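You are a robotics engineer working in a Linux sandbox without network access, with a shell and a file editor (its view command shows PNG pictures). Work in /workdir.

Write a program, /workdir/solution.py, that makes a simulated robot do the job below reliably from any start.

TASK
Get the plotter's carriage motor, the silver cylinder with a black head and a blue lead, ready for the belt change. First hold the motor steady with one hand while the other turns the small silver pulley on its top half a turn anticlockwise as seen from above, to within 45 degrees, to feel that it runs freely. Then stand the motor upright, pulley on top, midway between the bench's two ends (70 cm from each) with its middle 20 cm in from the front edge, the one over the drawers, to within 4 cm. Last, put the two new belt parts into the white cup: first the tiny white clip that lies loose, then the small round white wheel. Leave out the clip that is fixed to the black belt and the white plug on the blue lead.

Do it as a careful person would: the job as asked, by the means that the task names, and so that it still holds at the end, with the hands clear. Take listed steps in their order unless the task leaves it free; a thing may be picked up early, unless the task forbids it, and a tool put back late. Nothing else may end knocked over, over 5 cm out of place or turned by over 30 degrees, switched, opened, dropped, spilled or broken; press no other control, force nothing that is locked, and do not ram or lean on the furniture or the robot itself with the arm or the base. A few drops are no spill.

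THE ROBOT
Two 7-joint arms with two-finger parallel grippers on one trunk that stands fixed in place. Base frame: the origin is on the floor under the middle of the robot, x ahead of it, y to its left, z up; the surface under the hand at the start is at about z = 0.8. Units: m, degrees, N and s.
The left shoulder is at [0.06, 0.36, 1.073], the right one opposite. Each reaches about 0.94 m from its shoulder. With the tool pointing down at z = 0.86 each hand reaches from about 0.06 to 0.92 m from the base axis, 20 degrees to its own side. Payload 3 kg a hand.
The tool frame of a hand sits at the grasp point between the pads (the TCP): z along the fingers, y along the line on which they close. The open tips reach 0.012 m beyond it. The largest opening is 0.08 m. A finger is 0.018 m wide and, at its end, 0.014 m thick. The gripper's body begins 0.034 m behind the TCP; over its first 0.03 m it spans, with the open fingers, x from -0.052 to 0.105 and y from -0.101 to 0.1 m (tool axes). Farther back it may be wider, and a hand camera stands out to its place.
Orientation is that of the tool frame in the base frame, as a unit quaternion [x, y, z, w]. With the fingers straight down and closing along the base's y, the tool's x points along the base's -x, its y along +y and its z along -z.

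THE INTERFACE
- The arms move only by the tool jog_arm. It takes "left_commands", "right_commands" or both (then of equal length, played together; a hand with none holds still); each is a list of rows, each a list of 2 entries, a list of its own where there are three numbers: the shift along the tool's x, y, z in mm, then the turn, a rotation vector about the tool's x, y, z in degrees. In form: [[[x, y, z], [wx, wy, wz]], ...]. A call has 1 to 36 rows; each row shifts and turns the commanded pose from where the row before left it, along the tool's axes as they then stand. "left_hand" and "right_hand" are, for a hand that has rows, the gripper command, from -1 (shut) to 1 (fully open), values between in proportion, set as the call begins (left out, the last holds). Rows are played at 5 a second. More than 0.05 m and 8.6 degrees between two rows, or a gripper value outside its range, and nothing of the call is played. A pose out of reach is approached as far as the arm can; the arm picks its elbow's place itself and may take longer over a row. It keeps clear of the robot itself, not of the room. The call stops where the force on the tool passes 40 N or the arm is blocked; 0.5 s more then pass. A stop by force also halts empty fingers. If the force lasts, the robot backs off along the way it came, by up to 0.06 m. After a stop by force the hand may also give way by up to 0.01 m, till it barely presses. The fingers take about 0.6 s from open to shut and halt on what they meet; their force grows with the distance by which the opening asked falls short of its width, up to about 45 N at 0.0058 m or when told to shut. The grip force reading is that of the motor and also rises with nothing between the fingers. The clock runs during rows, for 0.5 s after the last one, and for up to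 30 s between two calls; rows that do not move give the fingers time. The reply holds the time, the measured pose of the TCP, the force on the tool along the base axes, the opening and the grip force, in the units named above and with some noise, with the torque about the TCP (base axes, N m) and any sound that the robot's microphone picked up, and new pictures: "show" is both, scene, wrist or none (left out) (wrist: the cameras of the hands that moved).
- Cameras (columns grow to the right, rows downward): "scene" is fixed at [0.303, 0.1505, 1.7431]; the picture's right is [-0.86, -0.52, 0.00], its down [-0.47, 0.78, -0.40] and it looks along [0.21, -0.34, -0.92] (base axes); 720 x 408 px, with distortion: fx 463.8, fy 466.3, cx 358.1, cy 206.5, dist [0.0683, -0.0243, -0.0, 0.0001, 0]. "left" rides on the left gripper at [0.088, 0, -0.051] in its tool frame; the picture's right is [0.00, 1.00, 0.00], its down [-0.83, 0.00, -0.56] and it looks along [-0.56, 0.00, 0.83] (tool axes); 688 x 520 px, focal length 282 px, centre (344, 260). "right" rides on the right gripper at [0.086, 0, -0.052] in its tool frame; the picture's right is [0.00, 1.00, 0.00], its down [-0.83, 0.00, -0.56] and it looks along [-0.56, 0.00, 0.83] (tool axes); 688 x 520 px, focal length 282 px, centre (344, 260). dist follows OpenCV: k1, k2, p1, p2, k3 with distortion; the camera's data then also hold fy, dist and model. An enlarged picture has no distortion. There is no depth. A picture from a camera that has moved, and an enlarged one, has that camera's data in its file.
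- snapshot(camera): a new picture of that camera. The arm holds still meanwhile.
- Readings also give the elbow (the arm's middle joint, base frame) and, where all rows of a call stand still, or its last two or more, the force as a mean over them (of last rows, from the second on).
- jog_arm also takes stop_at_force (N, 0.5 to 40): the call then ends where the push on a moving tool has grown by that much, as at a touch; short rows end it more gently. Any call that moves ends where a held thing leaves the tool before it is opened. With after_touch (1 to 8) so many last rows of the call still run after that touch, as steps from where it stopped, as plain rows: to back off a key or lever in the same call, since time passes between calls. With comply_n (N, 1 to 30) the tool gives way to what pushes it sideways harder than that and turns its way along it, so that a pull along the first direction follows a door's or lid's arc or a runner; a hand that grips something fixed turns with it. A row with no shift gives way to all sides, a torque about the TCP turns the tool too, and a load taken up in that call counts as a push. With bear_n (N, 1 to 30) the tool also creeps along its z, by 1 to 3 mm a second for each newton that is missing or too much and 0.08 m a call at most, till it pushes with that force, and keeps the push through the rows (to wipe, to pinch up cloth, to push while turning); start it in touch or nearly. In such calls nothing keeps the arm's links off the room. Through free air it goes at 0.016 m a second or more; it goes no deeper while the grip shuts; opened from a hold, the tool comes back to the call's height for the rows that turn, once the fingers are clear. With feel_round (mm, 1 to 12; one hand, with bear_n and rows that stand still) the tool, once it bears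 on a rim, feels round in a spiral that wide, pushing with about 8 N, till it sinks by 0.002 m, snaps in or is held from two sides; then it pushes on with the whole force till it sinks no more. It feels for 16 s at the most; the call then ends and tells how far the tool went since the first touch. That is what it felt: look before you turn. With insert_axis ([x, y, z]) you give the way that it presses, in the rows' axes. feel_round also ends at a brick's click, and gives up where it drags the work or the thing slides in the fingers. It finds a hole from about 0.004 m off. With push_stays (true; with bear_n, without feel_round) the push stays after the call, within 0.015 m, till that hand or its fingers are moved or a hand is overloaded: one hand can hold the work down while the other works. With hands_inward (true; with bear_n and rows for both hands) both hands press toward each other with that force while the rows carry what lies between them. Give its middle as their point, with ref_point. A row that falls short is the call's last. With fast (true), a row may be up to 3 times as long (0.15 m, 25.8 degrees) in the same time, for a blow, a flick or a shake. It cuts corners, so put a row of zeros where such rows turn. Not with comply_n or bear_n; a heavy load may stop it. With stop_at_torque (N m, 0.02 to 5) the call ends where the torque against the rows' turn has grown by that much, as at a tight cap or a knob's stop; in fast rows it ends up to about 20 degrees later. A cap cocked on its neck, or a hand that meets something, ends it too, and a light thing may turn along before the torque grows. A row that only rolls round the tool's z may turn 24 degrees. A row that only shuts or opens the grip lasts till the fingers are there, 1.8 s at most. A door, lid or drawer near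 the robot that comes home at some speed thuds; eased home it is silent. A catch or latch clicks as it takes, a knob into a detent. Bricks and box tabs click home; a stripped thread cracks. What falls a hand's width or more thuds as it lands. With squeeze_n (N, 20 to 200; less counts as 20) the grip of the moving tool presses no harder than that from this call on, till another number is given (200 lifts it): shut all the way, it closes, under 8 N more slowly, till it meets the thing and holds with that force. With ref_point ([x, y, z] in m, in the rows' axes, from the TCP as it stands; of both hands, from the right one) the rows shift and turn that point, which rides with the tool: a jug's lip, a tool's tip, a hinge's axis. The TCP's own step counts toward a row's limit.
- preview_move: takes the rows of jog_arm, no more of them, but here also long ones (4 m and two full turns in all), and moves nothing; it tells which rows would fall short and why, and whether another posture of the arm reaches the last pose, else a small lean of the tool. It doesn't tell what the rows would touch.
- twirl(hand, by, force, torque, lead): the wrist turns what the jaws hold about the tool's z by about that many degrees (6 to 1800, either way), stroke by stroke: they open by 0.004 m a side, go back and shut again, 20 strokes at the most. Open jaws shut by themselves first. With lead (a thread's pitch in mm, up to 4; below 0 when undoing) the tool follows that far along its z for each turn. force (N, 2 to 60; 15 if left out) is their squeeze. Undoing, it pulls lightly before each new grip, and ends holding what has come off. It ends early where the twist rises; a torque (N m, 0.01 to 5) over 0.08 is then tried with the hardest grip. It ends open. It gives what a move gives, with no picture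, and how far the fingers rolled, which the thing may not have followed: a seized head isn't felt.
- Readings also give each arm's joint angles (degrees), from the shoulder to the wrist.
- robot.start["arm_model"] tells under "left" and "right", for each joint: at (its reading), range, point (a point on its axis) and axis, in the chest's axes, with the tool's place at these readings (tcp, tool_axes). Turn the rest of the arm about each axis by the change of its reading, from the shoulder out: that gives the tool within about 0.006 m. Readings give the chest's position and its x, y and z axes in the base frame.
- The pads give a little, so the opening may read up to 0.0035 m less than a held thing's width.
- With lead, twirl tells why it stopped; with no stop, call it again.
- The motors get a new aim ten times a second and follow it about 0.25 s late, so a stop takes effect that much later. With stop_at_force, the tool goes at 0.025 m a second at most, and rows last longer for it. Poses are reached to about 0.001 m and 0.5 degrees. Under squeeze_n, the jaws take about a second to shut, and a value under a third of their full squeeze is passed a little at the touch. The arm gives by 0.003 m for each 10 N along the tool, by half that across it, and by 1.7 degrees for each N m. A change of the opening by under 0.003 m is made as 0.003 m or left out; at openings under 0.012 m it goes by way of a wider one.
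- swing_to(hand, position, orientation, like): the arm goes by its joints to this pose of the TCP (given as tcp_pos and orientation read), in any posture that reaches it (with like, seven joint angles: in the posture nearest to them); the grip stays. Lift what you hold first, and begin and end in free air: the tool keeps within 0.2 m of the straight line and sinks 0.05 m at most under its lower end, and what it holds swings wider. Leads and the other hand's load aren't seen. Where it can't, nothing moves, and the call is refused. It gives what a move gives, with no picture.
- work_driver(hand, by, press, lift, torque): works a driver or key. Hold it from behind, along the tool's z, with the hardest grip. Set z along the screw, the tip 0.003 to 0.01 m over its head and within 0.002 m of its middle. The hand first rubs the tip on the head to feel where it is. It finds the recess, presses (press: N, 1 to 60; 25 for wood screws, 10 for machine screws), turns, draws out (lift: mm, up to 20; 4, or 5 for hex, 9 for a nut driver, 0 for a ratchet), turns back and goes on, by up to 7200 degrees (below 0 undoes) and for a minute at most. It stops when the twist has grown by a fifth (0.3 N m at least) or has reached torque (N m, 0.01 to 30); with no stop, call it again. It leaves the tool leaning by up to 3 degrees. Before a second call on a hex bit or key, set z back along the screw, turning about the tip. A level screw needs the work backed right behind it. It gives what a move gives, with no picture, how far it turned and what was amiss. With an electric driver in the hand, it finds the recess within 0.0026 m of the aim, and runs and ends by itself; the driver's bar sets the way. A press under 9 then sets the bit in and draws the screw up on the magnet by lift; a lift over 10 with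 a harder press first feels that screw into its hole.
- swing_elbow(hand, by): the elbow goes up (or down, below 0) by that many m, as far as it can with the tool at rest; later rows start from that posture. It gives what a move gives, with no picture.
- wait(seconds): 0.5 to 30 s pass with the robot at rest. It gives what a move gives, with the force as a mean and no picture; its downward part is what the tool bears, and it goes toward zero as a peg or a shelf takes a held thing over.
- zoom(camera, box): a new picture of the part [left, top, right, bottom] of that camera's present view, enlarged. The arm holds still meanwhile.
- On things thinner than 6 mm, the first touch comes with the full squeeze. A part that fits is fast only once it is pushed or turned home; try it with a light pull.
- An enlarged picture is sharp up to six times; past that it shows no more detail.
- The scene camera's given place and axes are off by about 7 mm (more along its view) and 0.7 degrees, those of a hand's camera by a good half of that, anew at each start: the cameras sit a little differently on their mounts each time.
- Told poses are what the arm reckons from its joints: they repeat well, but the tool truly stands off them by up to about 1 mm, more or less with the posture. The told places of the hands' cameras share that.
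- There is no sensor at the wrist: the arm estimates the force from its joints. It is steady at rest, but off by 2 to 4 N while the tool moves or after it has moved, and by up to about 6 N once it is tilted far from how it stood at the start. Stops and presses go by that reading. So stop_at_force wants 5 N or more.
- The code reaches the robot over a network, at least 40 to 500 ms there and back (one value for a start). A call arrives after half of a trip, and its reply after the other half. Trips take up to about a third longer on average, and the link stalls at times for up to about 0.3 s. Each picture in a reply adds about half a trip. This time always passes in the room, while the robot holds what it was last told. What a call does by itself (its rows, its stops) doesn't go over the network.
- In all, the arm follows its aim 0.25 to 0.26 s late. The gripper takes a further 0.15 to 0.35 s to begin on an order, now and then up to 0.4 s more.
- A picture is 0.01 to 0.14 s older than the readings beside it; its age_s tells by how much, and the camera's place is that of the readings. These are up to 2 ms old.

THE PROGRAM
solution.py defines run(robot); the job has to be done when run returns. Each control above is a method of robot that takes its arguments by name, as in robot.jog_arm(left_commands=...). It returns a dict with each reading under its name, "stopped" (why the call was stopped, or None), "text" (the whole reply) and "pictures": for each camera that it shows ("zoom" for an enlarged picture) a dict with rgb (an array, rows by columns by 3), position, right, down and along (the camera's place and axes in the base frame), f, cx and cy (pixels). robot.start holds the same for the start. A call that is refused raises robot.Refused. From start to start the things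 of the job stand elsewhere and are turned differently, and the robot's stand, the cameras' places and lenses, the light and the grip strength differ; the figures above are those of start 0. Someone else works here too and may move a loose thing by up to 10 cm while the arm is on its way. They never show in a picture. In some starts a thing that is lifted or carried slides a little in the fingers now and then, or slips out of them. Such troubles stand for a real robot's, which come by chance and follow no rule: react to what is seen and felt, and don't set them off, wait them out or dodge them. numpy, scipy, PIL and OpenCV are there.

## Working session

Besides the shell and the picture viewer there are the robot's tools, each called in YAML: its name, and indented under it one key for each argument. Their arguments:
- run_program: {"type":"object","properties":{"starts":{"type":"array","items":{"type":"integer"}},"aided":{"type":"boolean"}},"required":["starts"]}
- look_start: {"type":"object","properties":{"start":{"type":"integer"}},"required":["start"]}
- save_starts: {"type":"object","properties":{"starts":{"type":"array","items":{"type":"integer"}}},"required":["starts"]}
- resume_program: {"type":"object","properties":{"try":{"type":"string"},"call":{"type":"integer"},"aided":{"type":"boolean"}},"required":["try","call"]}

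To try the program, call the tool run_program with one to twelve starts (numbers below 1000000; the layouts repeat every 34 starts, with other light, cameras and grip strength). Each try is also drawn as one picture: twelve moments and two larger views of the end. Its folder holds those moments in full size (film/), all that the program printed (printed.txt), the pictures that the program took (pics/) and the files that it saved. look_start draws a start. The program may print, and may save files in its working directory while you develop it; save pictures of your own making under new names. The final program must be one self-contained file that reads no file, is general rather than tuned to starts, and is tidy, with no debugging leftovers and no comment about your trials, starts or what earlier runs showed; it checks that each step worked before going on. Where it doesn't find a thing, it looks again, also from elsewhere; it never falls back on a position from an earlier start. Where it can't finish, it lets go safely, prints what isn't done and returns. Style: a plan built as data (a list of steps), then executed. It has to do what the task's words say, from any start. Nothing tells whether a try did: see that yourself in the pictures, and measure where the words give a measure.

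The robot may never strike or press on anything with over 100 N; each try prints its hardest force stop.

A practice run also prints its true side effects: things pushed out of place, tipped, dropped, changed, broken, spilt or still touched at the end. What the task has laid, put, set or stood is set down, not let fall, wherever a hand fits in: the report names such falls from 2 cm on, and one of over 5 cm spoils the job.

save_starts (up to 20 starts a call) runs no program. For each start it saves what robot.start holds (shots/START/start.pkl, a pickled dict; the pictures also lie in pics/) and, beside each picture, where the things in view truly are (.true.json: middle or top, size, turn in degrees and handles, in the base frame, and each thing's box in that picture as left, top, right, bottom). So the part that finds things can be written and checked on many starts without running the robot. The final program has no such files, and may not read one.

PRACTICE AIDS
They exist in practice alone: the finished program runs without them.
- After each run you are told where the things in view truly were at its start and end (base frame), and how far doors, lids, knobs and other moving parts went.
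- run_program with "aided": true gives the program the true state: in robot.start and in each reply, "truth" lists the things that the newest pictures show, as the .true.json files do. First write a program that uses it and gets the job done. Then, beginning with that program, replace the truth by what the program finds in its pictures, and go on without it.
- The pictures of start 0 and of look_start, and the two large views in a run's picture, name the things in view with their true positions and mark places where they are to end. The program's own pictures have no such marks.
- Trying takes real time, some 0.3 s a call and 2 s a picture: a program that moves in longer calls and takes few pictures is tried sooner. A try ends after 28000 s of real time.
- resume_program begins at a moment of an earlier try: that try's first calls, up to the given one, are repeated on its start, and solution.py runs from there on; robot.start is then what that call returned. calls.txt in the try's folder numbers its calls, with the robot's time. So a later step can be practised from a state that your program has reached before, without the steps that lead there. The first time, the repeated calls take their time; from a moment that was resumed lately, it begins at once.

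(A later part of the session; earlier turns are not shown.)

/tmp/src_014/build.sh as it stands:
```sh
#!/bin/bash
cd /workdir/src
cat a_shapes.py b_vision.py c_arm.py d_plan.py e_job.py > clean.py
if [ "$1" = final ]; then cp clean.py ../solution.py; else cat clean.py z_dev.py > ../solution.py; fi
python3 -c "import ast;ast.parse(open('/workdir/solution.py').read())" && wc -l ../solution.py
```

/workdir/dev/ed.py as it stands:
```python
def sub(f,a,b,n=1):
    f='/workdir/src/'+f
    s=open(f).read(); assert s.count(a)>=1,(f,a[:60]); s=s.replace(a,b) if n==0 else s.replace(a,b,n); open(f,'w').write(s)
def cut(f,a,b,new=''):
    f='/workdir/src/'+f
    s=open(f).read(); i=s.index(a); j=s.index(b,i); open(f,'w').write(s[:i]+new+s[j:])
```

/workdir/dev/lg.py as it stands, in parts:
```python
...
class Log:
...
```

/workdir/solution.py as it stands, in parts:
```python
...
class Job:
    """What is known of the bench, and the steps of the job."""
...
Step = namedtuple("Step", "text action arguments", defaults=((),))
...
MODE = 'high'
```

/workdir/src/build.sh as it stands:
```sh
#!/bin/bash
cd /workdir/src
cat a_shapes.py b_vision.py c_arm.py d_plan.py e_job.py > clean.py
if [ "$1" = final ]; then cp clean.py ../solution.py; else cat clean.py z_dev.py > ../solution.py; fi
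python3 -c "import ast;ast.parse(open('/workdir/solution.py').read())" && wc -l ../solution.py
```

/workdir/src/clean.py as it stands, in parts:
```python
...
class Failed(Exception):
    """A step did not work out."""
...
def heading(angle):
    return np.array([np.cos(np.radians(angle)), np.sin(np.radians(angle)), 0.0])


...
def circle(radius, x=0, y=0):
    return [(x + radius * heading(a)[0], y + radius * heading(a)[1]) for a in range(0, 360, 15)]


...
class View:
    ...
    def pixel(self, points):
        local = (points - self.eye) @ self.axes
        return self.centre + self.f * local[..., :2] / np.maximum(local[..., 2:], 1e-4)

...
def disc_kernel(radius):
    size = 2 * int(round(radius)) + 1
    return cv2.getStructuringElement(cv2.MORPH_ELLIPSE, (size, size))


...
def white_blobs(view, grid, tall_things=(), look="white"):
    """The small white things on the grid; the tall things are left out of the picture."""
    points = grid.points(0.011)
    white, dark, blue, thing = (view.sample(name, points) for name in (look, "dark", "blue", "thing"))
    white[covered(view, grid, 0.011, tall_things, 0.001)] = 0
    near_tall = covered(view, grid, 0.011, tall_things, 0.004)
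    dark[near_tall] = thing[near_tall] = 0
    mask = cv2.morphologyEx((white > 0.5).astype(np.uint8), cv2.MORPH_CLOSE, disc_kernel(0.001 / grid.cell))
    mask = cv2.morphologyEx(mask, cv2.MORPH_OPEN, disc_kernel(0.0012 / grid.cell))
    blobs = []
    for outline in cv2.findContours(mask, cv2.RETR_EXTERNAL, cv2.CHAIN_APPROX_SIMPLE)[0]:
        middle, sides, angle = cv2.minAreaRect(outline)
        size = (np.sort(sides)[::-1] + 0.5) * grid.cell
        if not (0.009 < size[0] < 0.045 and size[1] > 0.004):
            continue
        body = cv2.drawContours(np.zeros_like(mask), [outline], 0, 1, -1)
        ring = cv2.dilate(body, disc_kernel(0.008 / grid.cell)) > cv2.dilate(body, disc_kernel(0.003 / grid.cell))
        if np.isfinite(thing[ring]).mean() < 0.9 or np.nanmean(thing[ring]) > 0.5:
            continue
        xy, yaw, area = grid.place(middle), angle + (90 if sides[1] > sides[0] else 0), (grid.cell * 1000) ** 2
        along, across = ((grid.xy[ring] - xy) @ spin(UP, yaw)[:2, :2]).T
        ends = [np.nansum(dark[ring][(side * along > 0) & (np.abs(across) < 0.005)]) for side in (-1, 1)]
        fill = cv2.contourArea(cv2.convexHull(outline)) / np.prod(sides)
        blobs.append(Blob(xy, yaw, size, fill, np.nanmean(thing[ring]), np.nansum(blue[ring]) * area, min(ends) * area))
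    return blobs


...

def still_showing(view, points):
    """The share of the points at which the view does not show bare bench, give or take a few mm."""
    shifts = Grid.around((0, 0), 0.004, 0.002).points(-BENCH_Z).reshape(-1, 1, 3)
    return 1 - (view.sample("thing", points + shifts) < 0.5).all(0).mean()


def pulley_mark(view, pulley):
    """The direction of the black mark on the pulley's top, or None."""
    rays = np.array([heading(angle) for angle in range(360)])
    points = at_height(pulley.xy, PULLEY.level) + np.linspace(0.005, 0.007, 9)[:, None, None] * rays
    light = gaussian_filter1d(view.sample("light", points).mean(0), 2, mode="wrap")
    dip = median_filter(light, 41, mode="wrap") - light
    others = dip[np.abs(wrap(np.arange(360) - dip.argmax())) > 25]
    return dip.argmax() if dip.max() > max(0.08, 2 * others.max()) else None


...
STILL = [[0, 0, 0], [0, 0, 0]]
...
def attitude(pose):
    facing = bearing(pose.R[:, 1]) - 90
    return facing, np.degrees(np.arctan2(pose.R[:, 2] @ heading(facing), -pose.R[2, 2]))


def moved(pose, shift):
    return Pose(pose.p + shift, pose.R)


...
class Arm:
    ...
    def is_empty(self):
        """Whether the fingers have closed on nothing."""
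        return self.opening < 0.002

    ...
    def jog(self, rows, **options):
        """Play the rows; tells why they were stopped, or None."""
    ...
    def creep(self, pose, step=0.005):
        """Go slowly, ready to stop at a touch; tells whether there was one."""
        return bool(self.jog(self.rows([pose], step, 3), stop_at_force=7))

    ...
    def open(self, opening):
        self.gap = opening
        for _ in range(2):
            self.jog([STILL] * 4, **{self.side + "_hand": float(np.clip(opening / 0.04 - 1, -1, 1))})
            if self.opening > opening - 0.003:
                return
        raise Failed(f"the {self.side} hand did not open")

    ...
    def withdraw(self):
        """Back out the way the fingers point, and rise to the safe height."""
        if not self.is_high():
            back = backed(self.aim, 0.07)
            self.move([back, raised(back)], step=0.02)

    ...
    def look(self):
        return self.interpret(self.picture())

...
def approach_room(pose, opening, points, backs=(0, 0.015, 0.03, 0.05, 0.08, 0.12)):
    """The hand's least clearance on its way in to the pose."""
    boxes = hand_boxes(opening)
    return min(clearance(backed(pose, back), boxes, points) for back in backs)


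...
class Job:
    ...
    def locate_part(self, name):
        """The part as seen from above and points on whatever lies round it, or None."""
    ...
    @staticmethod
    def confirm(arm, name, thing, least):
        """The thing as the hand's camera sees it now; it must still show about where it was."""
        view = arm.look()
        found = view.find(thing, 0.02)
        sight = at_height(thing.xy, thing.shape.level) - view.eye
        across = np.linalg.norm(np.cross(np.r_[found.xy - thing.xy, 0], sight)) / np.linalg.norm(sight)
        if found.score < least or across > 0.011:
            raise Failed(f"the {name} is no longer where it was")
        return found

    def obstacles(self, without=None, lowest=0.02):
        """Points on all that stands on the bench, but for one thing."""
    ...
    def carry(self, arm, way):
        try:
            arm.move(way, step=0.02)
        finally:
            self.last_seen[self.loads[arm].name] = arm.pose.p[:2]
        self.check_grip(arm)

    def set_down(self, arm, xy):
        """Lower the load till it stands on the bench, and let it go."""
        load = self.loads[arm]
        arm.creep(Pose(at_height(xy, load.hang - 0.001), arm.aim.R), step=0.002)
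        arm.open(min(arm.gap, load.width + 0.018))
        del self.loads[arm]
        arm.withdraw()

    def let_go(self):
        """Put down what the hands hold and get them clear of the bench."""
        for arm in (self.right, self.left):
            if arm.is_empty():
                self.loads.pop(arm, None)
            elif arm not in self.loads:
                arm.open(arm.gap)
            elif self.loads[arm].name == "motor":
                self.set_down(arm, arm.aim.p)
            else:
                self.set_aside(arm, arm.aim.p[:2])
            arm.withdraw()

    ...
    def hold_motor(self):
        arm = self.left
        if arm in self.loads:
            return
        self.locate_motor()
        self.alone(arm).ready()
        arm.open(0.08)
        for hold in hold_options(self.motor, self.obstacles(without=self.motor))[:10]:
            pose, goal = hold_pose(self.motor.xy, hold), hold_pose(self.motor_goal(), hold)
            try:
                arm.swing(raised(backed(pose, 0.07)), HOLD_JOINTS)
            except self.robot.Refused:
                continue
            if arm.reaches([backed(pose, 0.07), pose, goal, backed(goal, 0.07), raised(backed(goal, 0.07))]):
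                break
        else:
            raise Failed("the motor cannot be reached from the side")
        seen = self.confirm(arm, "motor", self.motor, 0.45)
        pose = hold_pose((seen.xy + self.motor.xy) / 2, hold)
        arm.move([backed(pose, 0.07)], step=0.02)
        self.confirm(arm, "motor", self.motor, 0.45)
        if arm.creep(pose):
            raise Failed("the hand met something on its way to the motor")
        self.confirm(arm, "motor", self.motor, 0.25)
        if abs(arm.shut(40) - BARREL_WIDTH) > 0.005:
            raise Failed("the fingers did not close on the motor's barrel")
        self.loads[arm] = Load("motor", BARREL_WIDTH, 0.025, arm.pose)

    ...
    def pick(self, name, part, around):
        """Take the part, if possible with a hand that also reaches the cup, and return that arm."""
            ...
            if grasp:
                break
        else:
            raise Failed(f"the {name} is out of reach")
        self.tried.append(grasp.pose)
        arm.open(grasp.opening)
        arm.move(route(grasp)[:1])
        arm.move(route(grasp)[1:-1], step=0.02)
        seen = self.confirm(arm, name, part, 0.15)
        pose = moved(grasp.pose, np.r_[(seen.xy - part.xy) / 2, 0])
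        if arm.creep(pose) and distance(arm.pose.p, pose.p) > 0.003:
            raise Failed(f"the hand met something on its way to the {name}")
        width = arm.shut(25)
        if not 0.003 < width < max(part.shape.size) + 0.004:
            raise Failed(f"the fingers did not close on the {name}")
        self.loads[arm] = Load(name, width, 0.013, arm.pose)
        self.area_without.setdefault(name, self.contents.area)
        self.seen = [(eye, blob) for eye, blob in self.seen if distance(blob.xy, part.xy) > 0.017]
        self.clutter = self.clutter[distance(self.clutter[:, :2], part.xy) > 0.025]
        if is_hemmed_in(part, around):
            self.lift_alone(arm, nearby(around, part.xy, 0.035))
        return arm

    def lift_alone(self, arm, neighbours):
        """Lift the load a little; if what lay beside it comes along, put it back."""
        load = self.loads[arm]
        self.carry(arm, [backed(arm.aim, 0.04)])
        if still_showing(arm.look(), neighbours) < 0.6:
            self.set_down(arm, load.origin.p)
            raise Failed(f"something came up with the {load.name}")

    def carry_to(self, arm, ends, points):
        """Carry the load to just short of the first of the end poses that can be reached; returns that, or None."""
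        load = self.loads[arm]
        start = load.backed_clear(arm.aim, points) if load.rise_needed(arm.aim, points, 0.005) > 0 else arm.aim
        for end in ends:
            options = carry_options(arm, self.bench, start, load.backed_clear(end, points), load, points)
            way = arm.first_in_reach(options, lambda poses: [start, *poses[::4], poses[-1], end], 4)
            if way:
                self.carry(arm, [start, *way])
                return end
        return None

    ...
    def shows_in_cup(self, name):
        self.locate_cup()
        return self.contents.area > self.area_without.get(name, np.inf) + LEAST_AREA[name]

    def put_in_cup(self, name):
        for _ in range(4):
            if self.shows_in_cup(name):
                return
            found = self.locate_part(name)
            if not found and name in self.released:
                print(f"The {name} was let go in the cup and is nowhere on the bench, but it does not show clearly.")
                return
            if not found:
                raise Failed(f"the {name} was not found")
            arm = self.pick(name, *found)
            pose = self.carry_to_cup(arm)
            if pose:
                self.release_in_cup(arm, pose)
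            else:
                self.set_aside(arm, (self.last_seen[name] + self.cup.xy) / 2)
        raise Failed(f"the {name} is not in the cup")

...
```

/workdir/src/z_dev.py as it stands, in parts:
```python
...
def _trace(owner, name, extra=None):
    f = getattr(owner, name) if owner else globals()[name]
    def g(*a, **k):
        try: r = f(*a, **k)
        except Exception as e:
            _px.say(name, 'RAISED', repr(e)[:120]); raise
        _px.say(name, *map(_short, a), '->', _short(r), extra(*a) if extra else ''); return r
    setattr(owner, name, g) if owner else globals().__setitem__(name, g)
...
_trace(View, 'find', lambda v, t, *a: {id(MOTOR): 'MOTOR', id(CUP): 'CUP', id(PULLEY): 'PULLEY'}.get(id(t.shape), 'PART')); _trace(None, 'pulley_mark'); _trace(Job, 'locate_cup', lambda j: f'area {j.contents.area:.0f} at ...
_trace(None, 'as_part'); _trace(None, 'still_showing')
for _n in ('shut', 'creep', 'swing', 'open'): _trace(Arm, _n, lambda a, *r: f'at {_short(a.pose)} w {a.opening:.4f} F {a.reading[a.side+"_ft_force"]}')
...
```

View /workdir/dev/m.png

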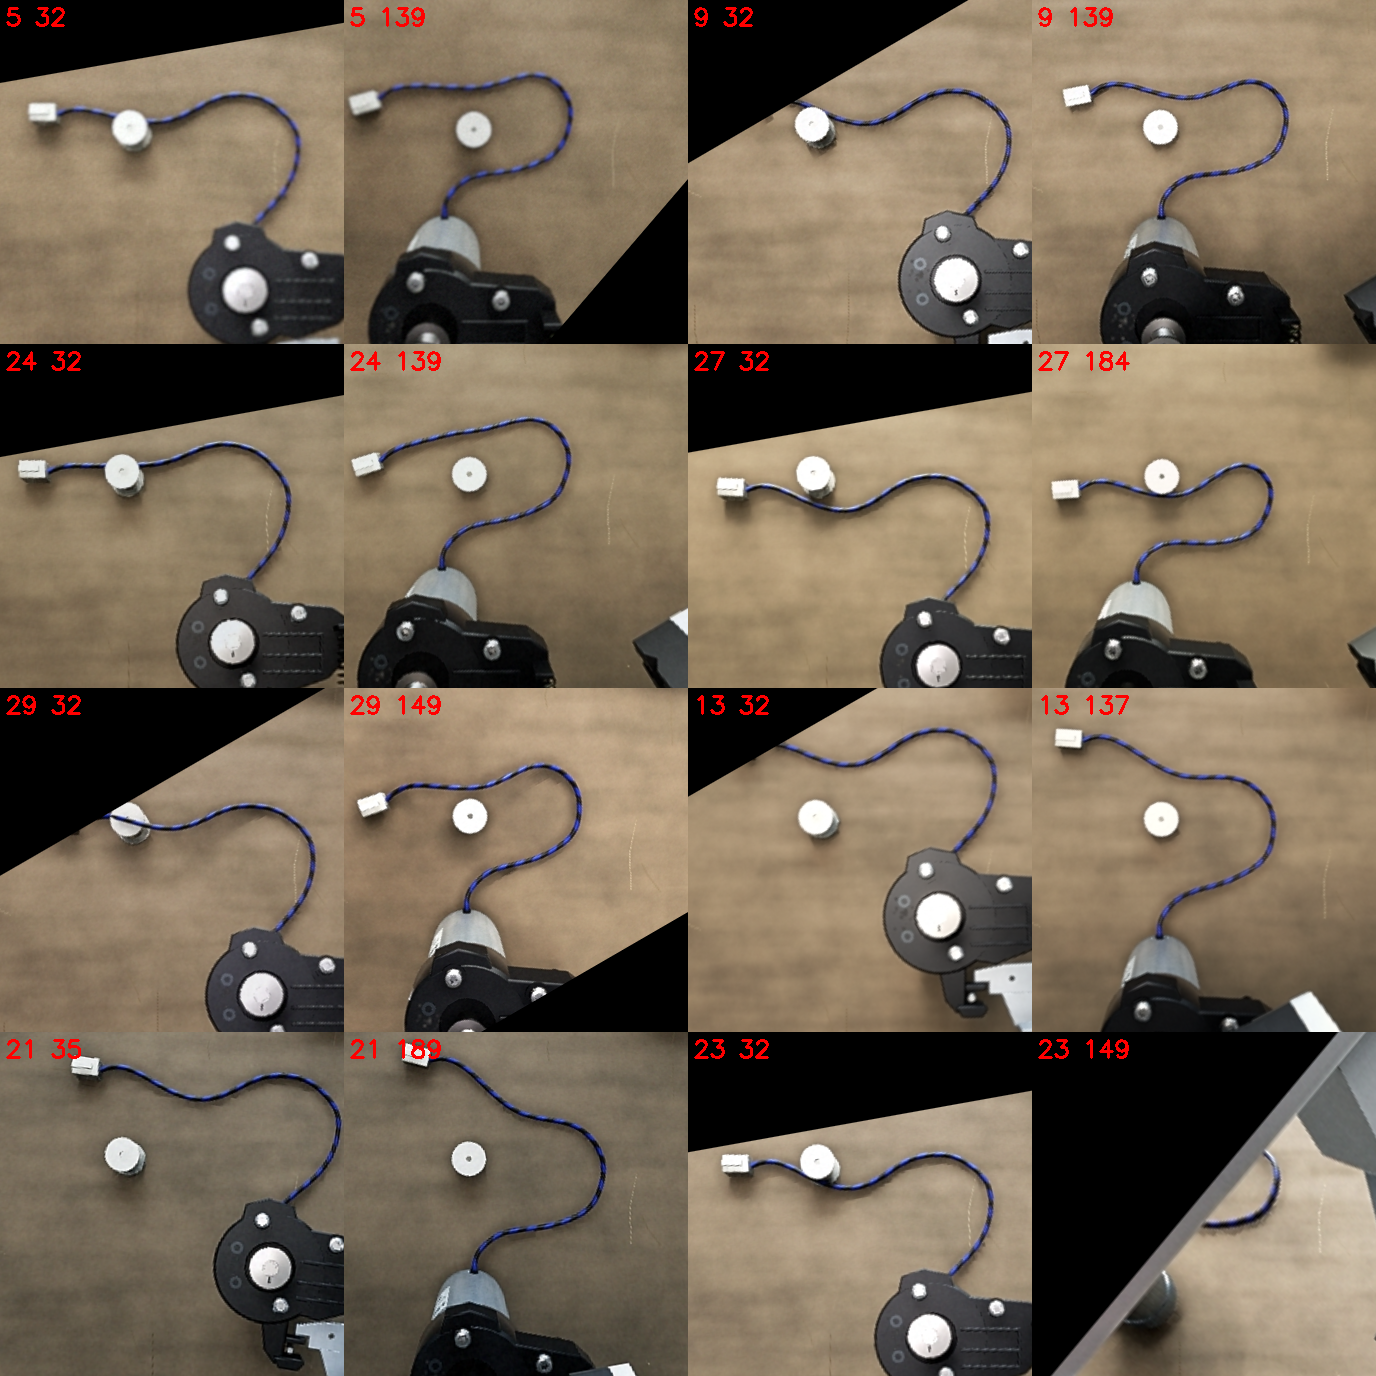

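```bash
cd /workdir/dev; cat > /tmp/e.py <<'E'
from ed import *
cut('b_vision.py','def still_showing','def pulley_mark(','''def lead_came_up(before, after):
    """Whether blue has appeared at the fingers between two views from the same pose."""
    near = cv2.circle(np.zeros(after.free.shape, np.uint8), after.pixel(after.tool.p).astype(int), 85, 1, -1) > 0
    fresh = (after.looks["blue"] > 0.5) & (cv2.dilate(before.looks["blue"], disc_kernel(7)) < 0.3)
    return np.sum(fresh & near & before.free & after.free) > 40


''')
sub('b_vision.py','''    mask = cv2.morphologyEx((white > 0.5).astype(np.uint8), cv2.MORPH_CLOSE, disc_kernel(0.001 / grid.cell))
''','''    mask = cv2.morphologyEx((white > 0.5).astype(np.uint8), cv2.MORPH_CLOSE, disc_kernel(0.001 / grid.cell))
    under_lead = cv2.dilate((blue > 0.5).astype(np.uint8), disc_kernel(0.004 / grid.cell))
    mask |= cv2.morphologyEx(mask, cv2.MORPH_CLOSE, disc_kernel(0.004 / grid.cell)) & under_lead
''')
sub('e_job.py','''    def confirm(arm, name, thing, least):
        """The thing as the hand's camera sees it now; it must still show about where it was."""
        view = arm.look()
''','''    def confirm(view, name, thing, least):
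        """The thing as a new view shows it, which must be about where it was."""
''')
sub('e_job.py','self.confirm(arm, "motor"','self.confirm(arm.look(), "motor"',0)
sub('e_job.py','''        seen = self.confirm(arm, name, part, 0.15)
''','''        view = arm.look()
        seen = self.confirm(view, name, part, 0.15)
''')
cut('e_job.py','''            self.lift_alone(arm,''','    def carry_to(self','''            self.carry(arm, [view.tool])
            if lead_came_up(view, arm.look()):
                self.shed_lead(arm)
                raise Failed(f"the motor's lead came up with the {name}")
        return arm

    def shed_lead(self, arm):
        """Put the load back, then draw the lead that runs between the open fingers off it sideways."""
        origin, points = self.loads[arm].origin, self.obstacles()
        facing = attitude(origin)[0]
        ways = [[moved(origin, ahead * heading(facing) + aside * heading(facing + 90)) for aside in (0, sweep)]
                for ahead, sweep in itertools.product((-0.025, 0.025), (-0.04, 0.04))]
        clear = (way for way in ways if all(approach_room(pose, arm.gap, points) > 0.005 for pose in way))
        self.set_down(arm, origin.p, next(clear, ()))

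''')
sub('e_job.py','''    def set_down(self, arm, xy):
        """Lower the load till it stands on the bench, and let it go."""
''','''    def set_down(self, arm, xy, way_out=()):
        """Lower the load till it stands on the bench, let it go and withdraw."""
''')
sub('e_job.py','''        del self.loads[arm]
        arm.withdraw()

    def let_go''','''        del self.loads[arm]
        for pose in way_out:
            arm.creep(pose)
        arm.withdraw()

    def let_go''')
sub('e_job.py','''        for arm in (self.right, self.left):
            if arm.is_empty():
''','''        for arm in (self.right, self.left):
            arm.jog([STILL] * 6)
            if arm.is_empty():
''')
cut('e_job.py','''            if self.shows_in_cup(name):
                return
''','''            arm = self.pick(name, *found)''','''            shows, released = self.shows_in_cup(name), name in self.released
            if shows and released:
                return
            found = self.locate_part(name)
            if not found and (shows or released):
                print(f"The {name} is nowhere on the bench and is taken to lie in the cup.")
                return
            if not found:
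                raise Failed(f"the {name} was not found")
''')
sub('z_dev.py',"_trace(None, 'still_showing')","_trace(None, 'lead_came_up'); _trace(Job, 'shed_lead')")
E
PYTHONPATH=. python3 /tmp/e.py; ../src/build.sh; awk 'length>120' ../src/clean.py; cat q8.py
cat > q11.py <<'E'
from lg import *
import re,glob
def cnt(before,after):
    near = cv2.circle(np.zeros(after.free.shape, np.uint8), after.pixel(after.tool.p).astype(int), 85, 1, -1) > 0
    fresh = (after.looks["blue"] > 0.5) & (cv2.dilate(before.looks["blue"], disc_kernel(7)) < 0.3)
    return np.sum(fresh & near & before.free & after.free), np.sum((after.looks["blue"] > 0.5)&near&after.free)
for f in sorted(sum((glob.glob(f'/workdir/runs/{p}*/log.txt') for p in sys.argv[1:]),[])):
    t=open(f).read(); run=f.split('/')[3]; g=None
    for m in re.finditer(r'\[(\d+) \S+ (still_showing|lead_came_up).*',t):
        g=g or Log(run); i=int(m.group(1)); j=max(k for k in range(i) if g.L[k][0]=='snapshot')
        print(run,j,i,cnt(g.view(j),g.view(i)),m.group(0)[-30:])
E
python3 q11.py 015
```

```text
1524 ../solution.py
# as_part on all part zooms
from lg import *
import lg,glob
rows=[]
for run in sorted(sum((glob.glob(f'/workdir/runs/{p}*') for p in sys.argv[1:]),[])):
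    name=os.path.basename(run)
    try: g=Log(name)
    except Exception as e: print(name,e); continue
    seen=set()
    for i,(nm,kw,d) in enumerate(g.L):
        if nm!='zoom': continue
        v=g.view(i); c=v.cast(np.array([344.,260]),0.011)
        if v.eye[2]>1.09 or v.f<1400: continue
        T={t['name']:t for t in d.get('truth',[])}
        if not T: continue
        cup=[t for t in [g.truth(i,n) for n in ('rinsing cup',)] if t]
        tall=[Thing(CUP,np.array(cup[0]['centre'][:2]))]
        f=g.view(i-1).find(tall[0],0.008); tall=[f if f.score>0.55 else tall[0]]
        for look in ('white',WHITE):
          for b in white_blobs(v,Grid.around(c,0.03,0.00025),tall,look):
            t=min((t for t in T.values() if 'centre' in t),key=lambda t:distance(t['centre'][:2],b.xy)); k=t['name']
            key=(k,tuple(b.xy.round(2)),look)
            if key in seen: continue
            seen.add(key)
            rows.append((k,name,i,b,t,look))
for k,name,i,b,t,look in sorted(rows,key=lambda r:r[0]):
    sc={n:(lambda p:p and round(p.score,2))(as_part(b,n)) for n in PARTS}
    want={'spare belt clip':'clip','spare idler pulley':'wheel'}.get(k) if distance(t['centre'][:2],b.xy)<0.012 else None
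    ok=all((sc[n] is not None and sc[n]>0.8) if n==want else sc[n] is None for n in PARTS)
    err=min(distance(s.size,b.size)+0.012*abs(s.fill-b.fill) for n in PARTS for s in PARTS[n])
    if not ok or (want is None and err<0.004 and k not in('dusting brush',) and k!='motor lead plug' and not (k=='new belt clip' and b.belted>7)) or (want and b.belted>0.3):
        print('%-18s'%k[:18],name[2:],i,look[0],(b.size*1000).round(1),'f%.2f d%.1f b%.0f c%.2f'%(b.fill,b.belted,b.blue,b.crowded),'off%.0f'%(1000*distance(t['centre'][:2],b.xy)),t.get('tilt'),sc,'e%.1f'%(err*1000))
print(len(rows))
015_start1012 70 74 (np.int64(99), np.int64(102)) till_showing _ <49> -> 1.0000 
015_start1013 44 48 (np.int64(140), np.int64(140)) till_showing _ <58> -> 1.0000 
015_start1013 68 72 (np.int64(90), np.int64(90)) till_showing _ <56> -> 1.0000 
015_start1015 102 106 (np.int64(564), np.int64(599)) till_showing _ <37> -> 0.8378 
015_start1015 126 130 (np.int64(342), np.int64(370)) till_showing _ <41> -> 0.6098 
015_start1016 73 77 (np.int64(0), np.int64(0)) till_showing _ <42> -> 1.0000 
015_start1016 128 132 (np.int64(0), np.int64(3)) till_showing _ <59> -> 0.7627 
015_start1017 76 80 (np.int64(0), np.int64(0)) till_showing _ <37> -> 1.0000 
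015_start1017 173 177 (np.int64(221), np.int64(276)) till_showing _ <41> -> 1.0000 
```

```bash
cd /workdir/dev; cat > x6.py <<'E'

# experiment: the wheel straight from the start
_hem = is_hemmed_in; _go = grasp_options
def _once(arm, part, points, tried):
    global is_hemmed_in
    if MODE == 'low' and len(tried) == 0: is_hemmed_in = lambda *a: False
    try: return _go(arm, part, points, tried)
    finally: is_hemmed_in = _hem
grasp_options = _once
PLAN = [Step('stock', Job.take_stock), Step('motor', Job.locate_motor), Step('wheel', Job.put_in_cup, ('wheel',)), Step('clear', Job.clear_hands)]
ATTEMPTS = 5
E
../src/build.sh; cat x6.py >> ../solution.py; echo "MODE = 'high'" >> ../solution.py
```

```text
1524 ../solution.py
```

run_program:
  starts: [1049,1083,1117,1025,1044,1047]
  aided: true

```text
start 1049: the program ran to its end; ended at 162 s after 92 calls; force stops 0; side effects: none; picture: runs/016_start1049/film.png
truly, at the start (base frame, m): carriage motor middle [0.598, -0.066, 0.859], turned -90.0 degrees; motor pulley middle [0.583, -0.056, 0.92], turned to -0.0 degrees (shut 0.0, open 360.0); service bench top [0.62, -0.03, 0.8], turned -90.0 degrees; spare belt clip middle [0.571, -0.287, 0.81], turned -63.0 degrees; rinsing cup middle [0.611, -0.194, 0.828], turned 128.0 degrees; spare idler pulley middle [0.49, 0.068, 0.807], turned -88.0 degrees; rear mount screw middle [0.614, -0.042, 0.908], turned -90.0 degrees; left mount screw middle [0.577, -0.034, 0.908], turned -90.0 degrees; star screwdriver middle [0.434, -0.45, 0.813], turned -90.0 degrees; tension spring middle [0.636, -0.079, 0.912], turned -90.0 degrees; right mount screw middle [0.59, -0.074, 0.908], turned -90.0 degrees; felt oiler middle [0.578, -0.505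, 0.807], turned -87.0 degrees; volts dial middle [0.794, 0.255, 0.861], turned to 0.0 degrees (shut 0.0, open 240.0); foam swab middle [0.498, -0.533, 0.806], turned -90.0 degrees; sponge middle [0.635, 0.25, 0.816]; motor lead middle [0.559, 0.05, 0.808]
truly, at the end (base frame, m): carriage motor middle [0.598, -0.066, 0.859], turned -90.0 degrees; motor pulley middle [0.583, -0.056, 0.92], turned to -0.0 degrees (shut 0.0, open 360.0); service bench top [0.62, -0.03, 0.8], turned -90.0 degrees; spare belt clip middle [0.571, -0.287, 0.81], turned -63.0 degrees; rinsing cup middle [0.611, -0.195, 0.828], turned 128.0 degrees; spare idler pulley middle [0.613, -0.194, 0.811], turned -107.0 degrees; star screwdriver middle [0.434, -0.45, 0.813], turned -90.0 degrees; foam swab middle [0.498, -0.533, 0.806], turned -90.0 degrees; cover screw middle [0.47, -0.653, 0.807], turned -135.0 degrees; cover screw middle [0.489, -0.628, 0.807], turned -130.0 degrees; steel parts dish middle [0.48, -0.65, 0.813], turned -90.0 degrees; cover screw middle [0.49, -0.669, 0.807], turned 100.0 degrees; felt oiler middle [0.578, -0.505, 0.807], turned -87.0 degrees
truly, parts that move: motor pulley turns from 0 (shut) to 360 (open) degrees: -0 at the start, -0 to -0 on the way, -0 at the end; volts dial turns from 0 (shut) to 240 (open) degrees: 0 at the start, 0 to 0 on the way, 0 at the end; tester power switch turns from -12 (shut) to 12 (open) degrees: -12 at the start, -12 to -12 on the way, -12 at the end; middle bench drawer slides from 0 (shut) to 330 (open) mm: 0 at the start, 0 to 0 on the way, 0 at the end; left bench drawer slides from 0 (shut) to 330 (open) mm: 0 at the start, 0 to 0 on the way, 0 at the end
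wheel: the motor's lead came up with the wheel
The job is done.
clock 162 calls 93 real 302

start 1083: the program ran to its end; ended at 233 s after 137 calls; force stops 0; side effects: none; picture: runs/016_start1083/film.png
truly, at the start (base frame, m): carriage motor middle [0.597, -0.066, 0.859], turned -90.0 degrees; motor pulley middle [0.583, -0.056, 0.92], turned to -0.0 degrees (shut 0.0, open 360.0); service bench top [0.62, -0.03, 0.8], turned -90.0 degrees; spare belt clip middle [0.571, -0.287, 0.81], turned -63.0 degrees; rinsing cup middle [0.611, -0.194, 0.828], turned 128.0 degrees; spare idler pulley middle [0.49, 0.068, 0.807], turned -88.0 degrees; volts dial middle [0.794, 0.255, 0.861], turned to 0.0 degrees (shut 0.0, open 240.0); sponge middle [0.635, 0.25, 0.816]; tester power switch middle [0.789, 0.311, 0.855], turned to -12.0 degrees (shut -12.0, open 12.0); rear mount screw middle [0.614, -0.042, 0.908], turned -90.0 degrees; left mount screw middle [0.577, -0.034, 0.908], turned -90.0 degrees; motor tester middle [0.815, 0.25, 0.829], turned -90.0 degrees; right mount screw middle [0.59, -0.074, 0.908], turned -90.0 degrees; lid middle [0.935, 0.08, 0.943], turned -90.0 degrees; tension spring middle [0.636, -0.08, 0.912], turned -90.0 degrees; star screwdriver middle [0.434, -0.45, 0.813], turned -90.0 degrees
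truly, at the end (base frame, m): carriage motor middle [0.597, -0.066, 0.859], turned -90.0 degrees; motor pulley middle [0.583, -0.056, 0.92], turned to -0.0 degrees (shut 0.0, open 360.0); service bench top [0.62, -0.03, 0.8], turned -90.0 degrees; spare belt clip middle [0.571, -0.287, 0.81], turned -63.0 degrees; rinsing cup middle [0.612, -0.196, 0.828], turned 130.0 degrees; spare idler pulley middle [0.606, -0.207, 0.811], turned -90.0 degrees; star screwdriver middle [0.434, -0.45, 0.813], turned -90.0 degrees; foam swab middle [0.497, -0.533, 0.806], turned -90.0 degrees; cover screw middle [0.47, -0.653, 0.807], turned -135.0 degrees; cover screw middle [0.489, -0.628, 0.807], turned -130.0 degrees; steel parts dish middle [0.48, -0.65, 0.813], turned -90.0 degrees; cover screw middle [0.49, -0.669, 0.807], turned 100.0 degrees; felt oiler middle [0.578, -0.505, 0.807], turned -87.0 degrees
truly, parts that move: motor pulley turns from 0 (shut) to 360 (open) degrees: -0 at the start, -0 to -0 on the way, -0 at the end; volts dial turns from 0 (shut) to 240 (open) degrees: 0 at the start, 0 to 0 on the way, 0 at the end; tester power switch turns from -12 (shut) to 12 (open) degrees: -12 at the start, -12 to -12 on the way, -12 at the end; middle bench drawer slides from 0 (shut) to 330 (open) mm: 0 at the start, 0 to 0 on the way, 0 at the end
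wheel: the motor's lead came up with the wheel
wheel: the motor's lead came up with the wheel
wheel: the motor's lead came up with the wheel
The job is done.
clock 233 calls 138 real 438

start 1117: the program ran to its end; ended at 203 s after 113 calls; force stops 0; side effects: none; picture: runs/016_start1117/film.png
truly, at the start (base frame, m): carriage motor middle [0.597, -0.066, 0.859], turned -90.0 degrees; motor pulley middle [0.583, -0.056, 0.92], turned to -0.0 degrees (shut 0.0, open 360.0); service bench top [0.62, -0.03, 0.8], turned -90.0 degrees; spare belt clip middle [0.571, -0.287, 0.81], turned -63.0 degrees; rinsing cup middle [0.611, -0.194, 0.828], turned 128.0 degrees; spare idler pulley middle [0.49, 0.068, 0.807], turned -88.0 degrees; left mount screw middle [0.577, -0.034, 0.908], turned -90.0 degrees; rear mount screw middle [0.614, -0.042, 0.908], turned -90.0 degrees; right mount screw middle [0.59, -0.074, 0.908], turned -90.0 degrees; star screwdriver middle [0.434, -0.45, 0.813], turned -90.0 degrees; tension spring middle [0.636, -0.08, 0.912], turned -90.0 degrees; motor lead middle [0.559, 0.049, 0.808]; sponge middle [0.635, 0.25, 0.816]; felt oiler middle [0.578, -0.505, 0.807], turned -87.0 degrees; motor lead plug middle [0.442, 0.069, 0.806], turned 90.0 degrees; foam swab middle [0.497, -0.533, 0.806], turned -90.0 degrees
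truly, at the end (base frame, m): carriage motor middle [0.597, -0.066, 0.859], turned -90.0 degrees; motor pulley middle [0.583, -0.056, 0.92], turned to -0.0 degrees (shut 0.0, open 360.0); service bench top [0.62, -0.03, 0.8], turned -90.0 degrees; spare belt clip middle [0.571, -0.287, 0.81], turned -63.0 degrees; rinsing cup middle [0.611, -0.194, 0.828], turned 128.0 degrees; spare idler pulley middle [0.617, -0.184, 0.811], turned -105.0 degrees; star screwdriver middle [0.434, -0.45, 0.813], turned -90.0 degrees; foam swab middle [0.497, -0.533, 0.806], turned -90.0 degrees; cover screw middle [0.47, -0.653, 0.807], turned -135.0 degrees; cover screw middle [0.489, -0.628, 0.807], turned -130.0 degrees; steel parts dish middle [0.48, -0.65, 0.813], turned -90.0 degrees; cover screw middle [0.49, -0.669, 0.807], turned 100.0 degrees; felt oiler middle [0.578, -0.505, 0.807], turned -87.0 degrees
truly, parts that move: motor pulley turns from 0 (shut) to 360 (open) degrees: -0 at the start, -0 to -0 on the way, -0 at the end; volts dial turns from 0 (shut) to 240 (open) degrees: 0 at the start, 0 to 0 on the way, 0 at the end; tester power switch turns from -12 (shut) to 12 (open) degrees: -12 at the start, -12 to -12 on the way, -12 at the end; middle bench drawer slides from 0 (shut) to 330 (open) mm: 0 at the start, 0 to 0 on the way, 0 at the end
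wheel: the motor's lead came up with the wheel
wheel: the motor's lead came up with the wheel
The job is done.
clock 203 calls 114 real 367

start 1025: the program ran to its end; ended at 94 s after 63 calls; force stops 0; side effects: none; picture: runs/016_start1025/film.png
truly, at the start (base frame, m): carriage motor middle [0.647, -0.066, 0.859], turned -90.0 degrees; motor pulley middle [0.633, -0.056, 0.92], turned to -0.0 degrees (shut 0.0, open 360.0); service bench top [0.67, -0.03, 0.8], turned -90.0 degrees; spare belt clip middle [0.718, -0.074, 0.81], turned 9.0 degrees; rinsing cup middle [0.66, -0.26, 0.828], turned 88.0 degrees; spare idler pulley middle [0.555, 0.056, 0.807], turned 30.0 degrees; left mount screw middle [0.627, -0.034, 0.908], turned -90.0 degrees; rear mount screw middle [0.664, -0.042, 0.908], turned -90.0 degrees; right mount screw middle [0.64, -0.074, 0.908], turned -90.0 degrees; sponge middle [0.685, 0.25, 0.816]; star screwdriver middle [0.484, -0.45, 0.813], turned -90.0 degrees; tension spring middle [0.686, -0.08, 0.912], turned -90.0 degrees; motor lead middle [0.612, 0.05, 0.803]; motor lead plug middle [0.492, 0.069, 0.806], turned 90.0 degrees; volts dial middle [0.844, 0.255, 0.861], turned to 0.0 degrees (shut 0.0, open 240.0); tester power switch middle [0.839, 0.311, 0.855], turned to -12.0 degrees (shut -12.0, open 12.0)
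truly, at the end (base frame, m): carriage motor middle [0.647, -0.066, 0.859], turned -90.0 degrees; motor pulley middle [0.633, -0.056, 0.92], turned to -0.0 degrees (shut 0.0, open 360.0); service bench top [0.67, -0.03, 0.8], turned -90.0 degrees; spare belt clip middle [0.718, -0.074, 0.81], turned 9.0 degrees; rinsing cup middle [0.66, -0.26, 0.828], turned 88.0 degrees; spare idler pulley middle [0.675, -0.271, 0.811], turned 1.0 degrees; star screwdriver middle [0.484, -0.45, 0.813], turned -90.0 degrees; cover screw middle [0.52, -0.653, 0.807], turned -135.0 degrees; foam swab middle [0.547, -0.533, 0.806], turned -90.0 degrees; steel parts dish middle [0.53, -0.65, 0.813], turned -90.0 degrees; cover screw middle [0.539, -0.628, 0.807], turned -130.0 degrees; cover screw middle [0.54, -0.669, 0.807], turned 100.0 degrees; felt oiler middle [0.628, -0.505, 0.807], turned -87.0 degrees
truly, parts that move: motor pulley turns from 0 (shut) to 360 (open) degrees: -0 at the start, -0 to -0 on the way, -0 at the end; volts dial turns from 0 (shut) to 240 (open) degrees: 0 at the start, 0 to 0 on the way, 0 at the end; tester power switch turns from -12 (shut) to 12 (open) degrees: -12 at the start, -12 to -12 on the way, -12 at the end; middle bench drawer slides from 0 (shut) to 330 (open) mm: 0 at the start, 0 to 0 on the way, 0 at the end
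The job is done.
clock 94 calls 64 real 183

start 1044: the program ran to its end; ended at 103 s after 66 calls; force stops 0; side effects: none; picture: runs/016_start1044/film.png
truly, at the start (base frame, m): carriage motor middle [0.647, -0.066, 0.859], turned -90.0 degrees; motor pulley middle [0.633, -0.056, 0.92], turned to -0.0 degrees (shut 0.0, open 360.0); service bench top [0.67, -0.03, 0.8], turned -90.0 degrees; spare belt clip middle [0.548, -0.111, 0.81], turned -136.0 degrees; rinsing cup middle [0.729, -0.213, 0.828], turned 92.0 degrees; spare idler pulley middle [0.556, 0.065, 0.807], turned -65.0 degrees; sponge middle [0.685, 0.25, 0.816]; volts dial middle [0.844, 0.255, 0.861], turned to 0.0 degrees (shut 0.0, open 240.0); right mount screw middle [0.64, -0.074, 0.908], turned -90.0 degrees; tester power switch middle [0.839, 0.311, 0.855], turned to -12.0 degrees (shut -12.0, open 12.0); left mount screw middle [0.627, -0.034, 0.908], turned -90.0 degrees; tension spring middle [0.686, -0.08, 0.912], turned -90.0 degrees; rear mount screw middle [0.664, -0.042, 0.908], turned -90.0 degrees; motor lead middle [0.612, 0.054, 0.803]; motor tester middle [0.865, 0.25, 0.829], turned -90.0 degrees; motor lead plug middle [0.492, 0.069, 0.806], turned 90.0 degrees
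truly, at the end (base frame, m): carriage motor middle [0.647, -0.066, 0.859], turned -90.0 degrees; motor pulley middle [0.633, -0.056, 0.92], turned to -0.0 degrees (shut 0.0, open 360.0); service bench top [0.67, -0.03, 0.8], turned -90.0 degrees; spare belt clip middle [0.548, -0.111, 0.81], turned -136.0 degrees; rinsing cup middle [0.729, -0.213, 0.828], turned 92.0 degrees; spare idler pulley middle [0.744, -0.219, 0.811], turned -85.0 degrees; star screwdriver middle [0.484, -0.45, 0.813], turned -90.0 degrees; cover screw middle [0.52, -0.653, 0.807], turned -135.0 degrees; foam swab middle [0.547, -0.533, 0.806], turned -90.0 degrees; steel parts dish middle [0.53, -0.65, 0.813], turned -90.0 degrees; cover screw middle [0.539, -0.628, 0.807], turned -130.0 degrees; cover screw middle [0.54, -0.669, 0.807], turned 100.0 degrees; felt oiler middle [0.628, -0.505, 0.807], turned -87.0 degrees
truly, parts that move: motor pulley turns from 0 (shut) to 360 (open) degrees: -0 at the start, -0 to -0 on the way, -0 at the end; volts dial turns from 0 (shut) to 240 (open) degrees: 0 at the start, 0 to 0 on the way, 0 at the end; tester power switch turns from -12 (shut) to 12 (open) degrees: -12 at the start, -12 to -12 on the way, -12 at the end; middle bench drawer slides from 0 (shut) to 330 (open) mm: 0 at the start, 0 to 0 on the way, 0 at the end
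The job is done.
clock 103 calls 67 real 202

start 1047: the program ran to its end; ended at 91 s after 66 calls; force stops 0; side effects: none; picture: runs/016_start1047/film.png
truly, at the start (base frame, m): carriage motor middle [0.648, -0.066, 0.859], turned -90.0 degrees; motor pulley middle [0.633, -0.056, 0.92], turned to -0.0 degrees (shut 0.0, open 360.0); service bench top [0.67, -0.03, 0.8], turned -90.0 degrees; spare belt clip middle [0.614, -0.409, 0.81], turned -17.0 degrees; rinsing cup middle [0.541, -0.301, 0.828], turned 114.0 degrees; spare idler pulley middle [0.551, 0.076, 0.807], turned -15.0 degrees; left mount screw middle [0.627, -0.034, 0.908], turned -90.0 degrees; rear mount screw middle [0.664, -0.042, 0.908], turned -90.0 degrees; tension spring middle [0.686, -0.079, 0.912], turned -90.0 degrees; star screwdriver middle [0.484, -0.45, 0.813], turned -90.0 degrees; motor lead plug middle [0.491, 0.068, 0.806], turned 88.0 degrees; motor lead middle [0.61, 0.047, 0.803]; foam swab middle [0.548, -0.533, 0.806], turned -90.0 degrees; sponge middle [0.685, 0.25, 0.816]; felt oiler middle [0.628, -0.505, 0.807], turned -87.0 degrees; cover screw middle [0.539, -0.628, 0.807], turned -130.0 degrees
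truly, at the end (base frame, m): carriage motor middle [0.648, -0.066, 0.859], turned -90.0 degrees; motor pulley middle [0.633, -0.056, 0.92], turned to -0.0 degrees (shut 0.0, open 360.0); service bench top [0.67, -0.03, 0.8], turned -90.0 degrees; spare belt clip middle [0.614, -0.409, 0.81], turned -17.0 degrees; rinsing cup middle [0.541, -0.301, 0.828], turned 114.0 degrees; spare idler pulley middle [0.546, -0.312, 0.811], turned -54.0 degrees; star screwdriver middle [0.484, -0.45, 0.813], turned -90.0 degrees; cover screw middle [0.52, -0.653, 0.807], turned -135.0 degrees; foam swab middle [0.548, -0.533, 0.806], turned -90.0 degrees; steel parts dish middle [0.53, -0.65, 0.813], turned -90.0 degrees; cover screw middle [0.54, -0.669, 0.807], turned 100.0 degrees; felt oiler middle [0.628, -0.505, 0.807], turned -87.0 degrees
truly, parts that move: motor pulley turns from 0 (shut) to 360 (open) degrees: -0 at the start, -0 to -0 on the way, -0 at the end; volts dial turns from 0 (shut) to 240 (open) degrees: 0 at the start, 0 to 0 on the way, 0 at the end; tester power switch turns from -12 (shut) to 12 (open) degrees: -12 at the start, -12 to -12 on the way, -12 at the end; middle bench drawer slides from 0 (shut) to 330 (open) mm: 0 at the start, 0 to 0 on the way, 0 at the end; left bench drawer slides from 0 (shut) to 330 (open) mm: 0 at the start, 0 to 0 on the way, 0 at the end
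The job is done.
clock 92 calls 67 real 180
```

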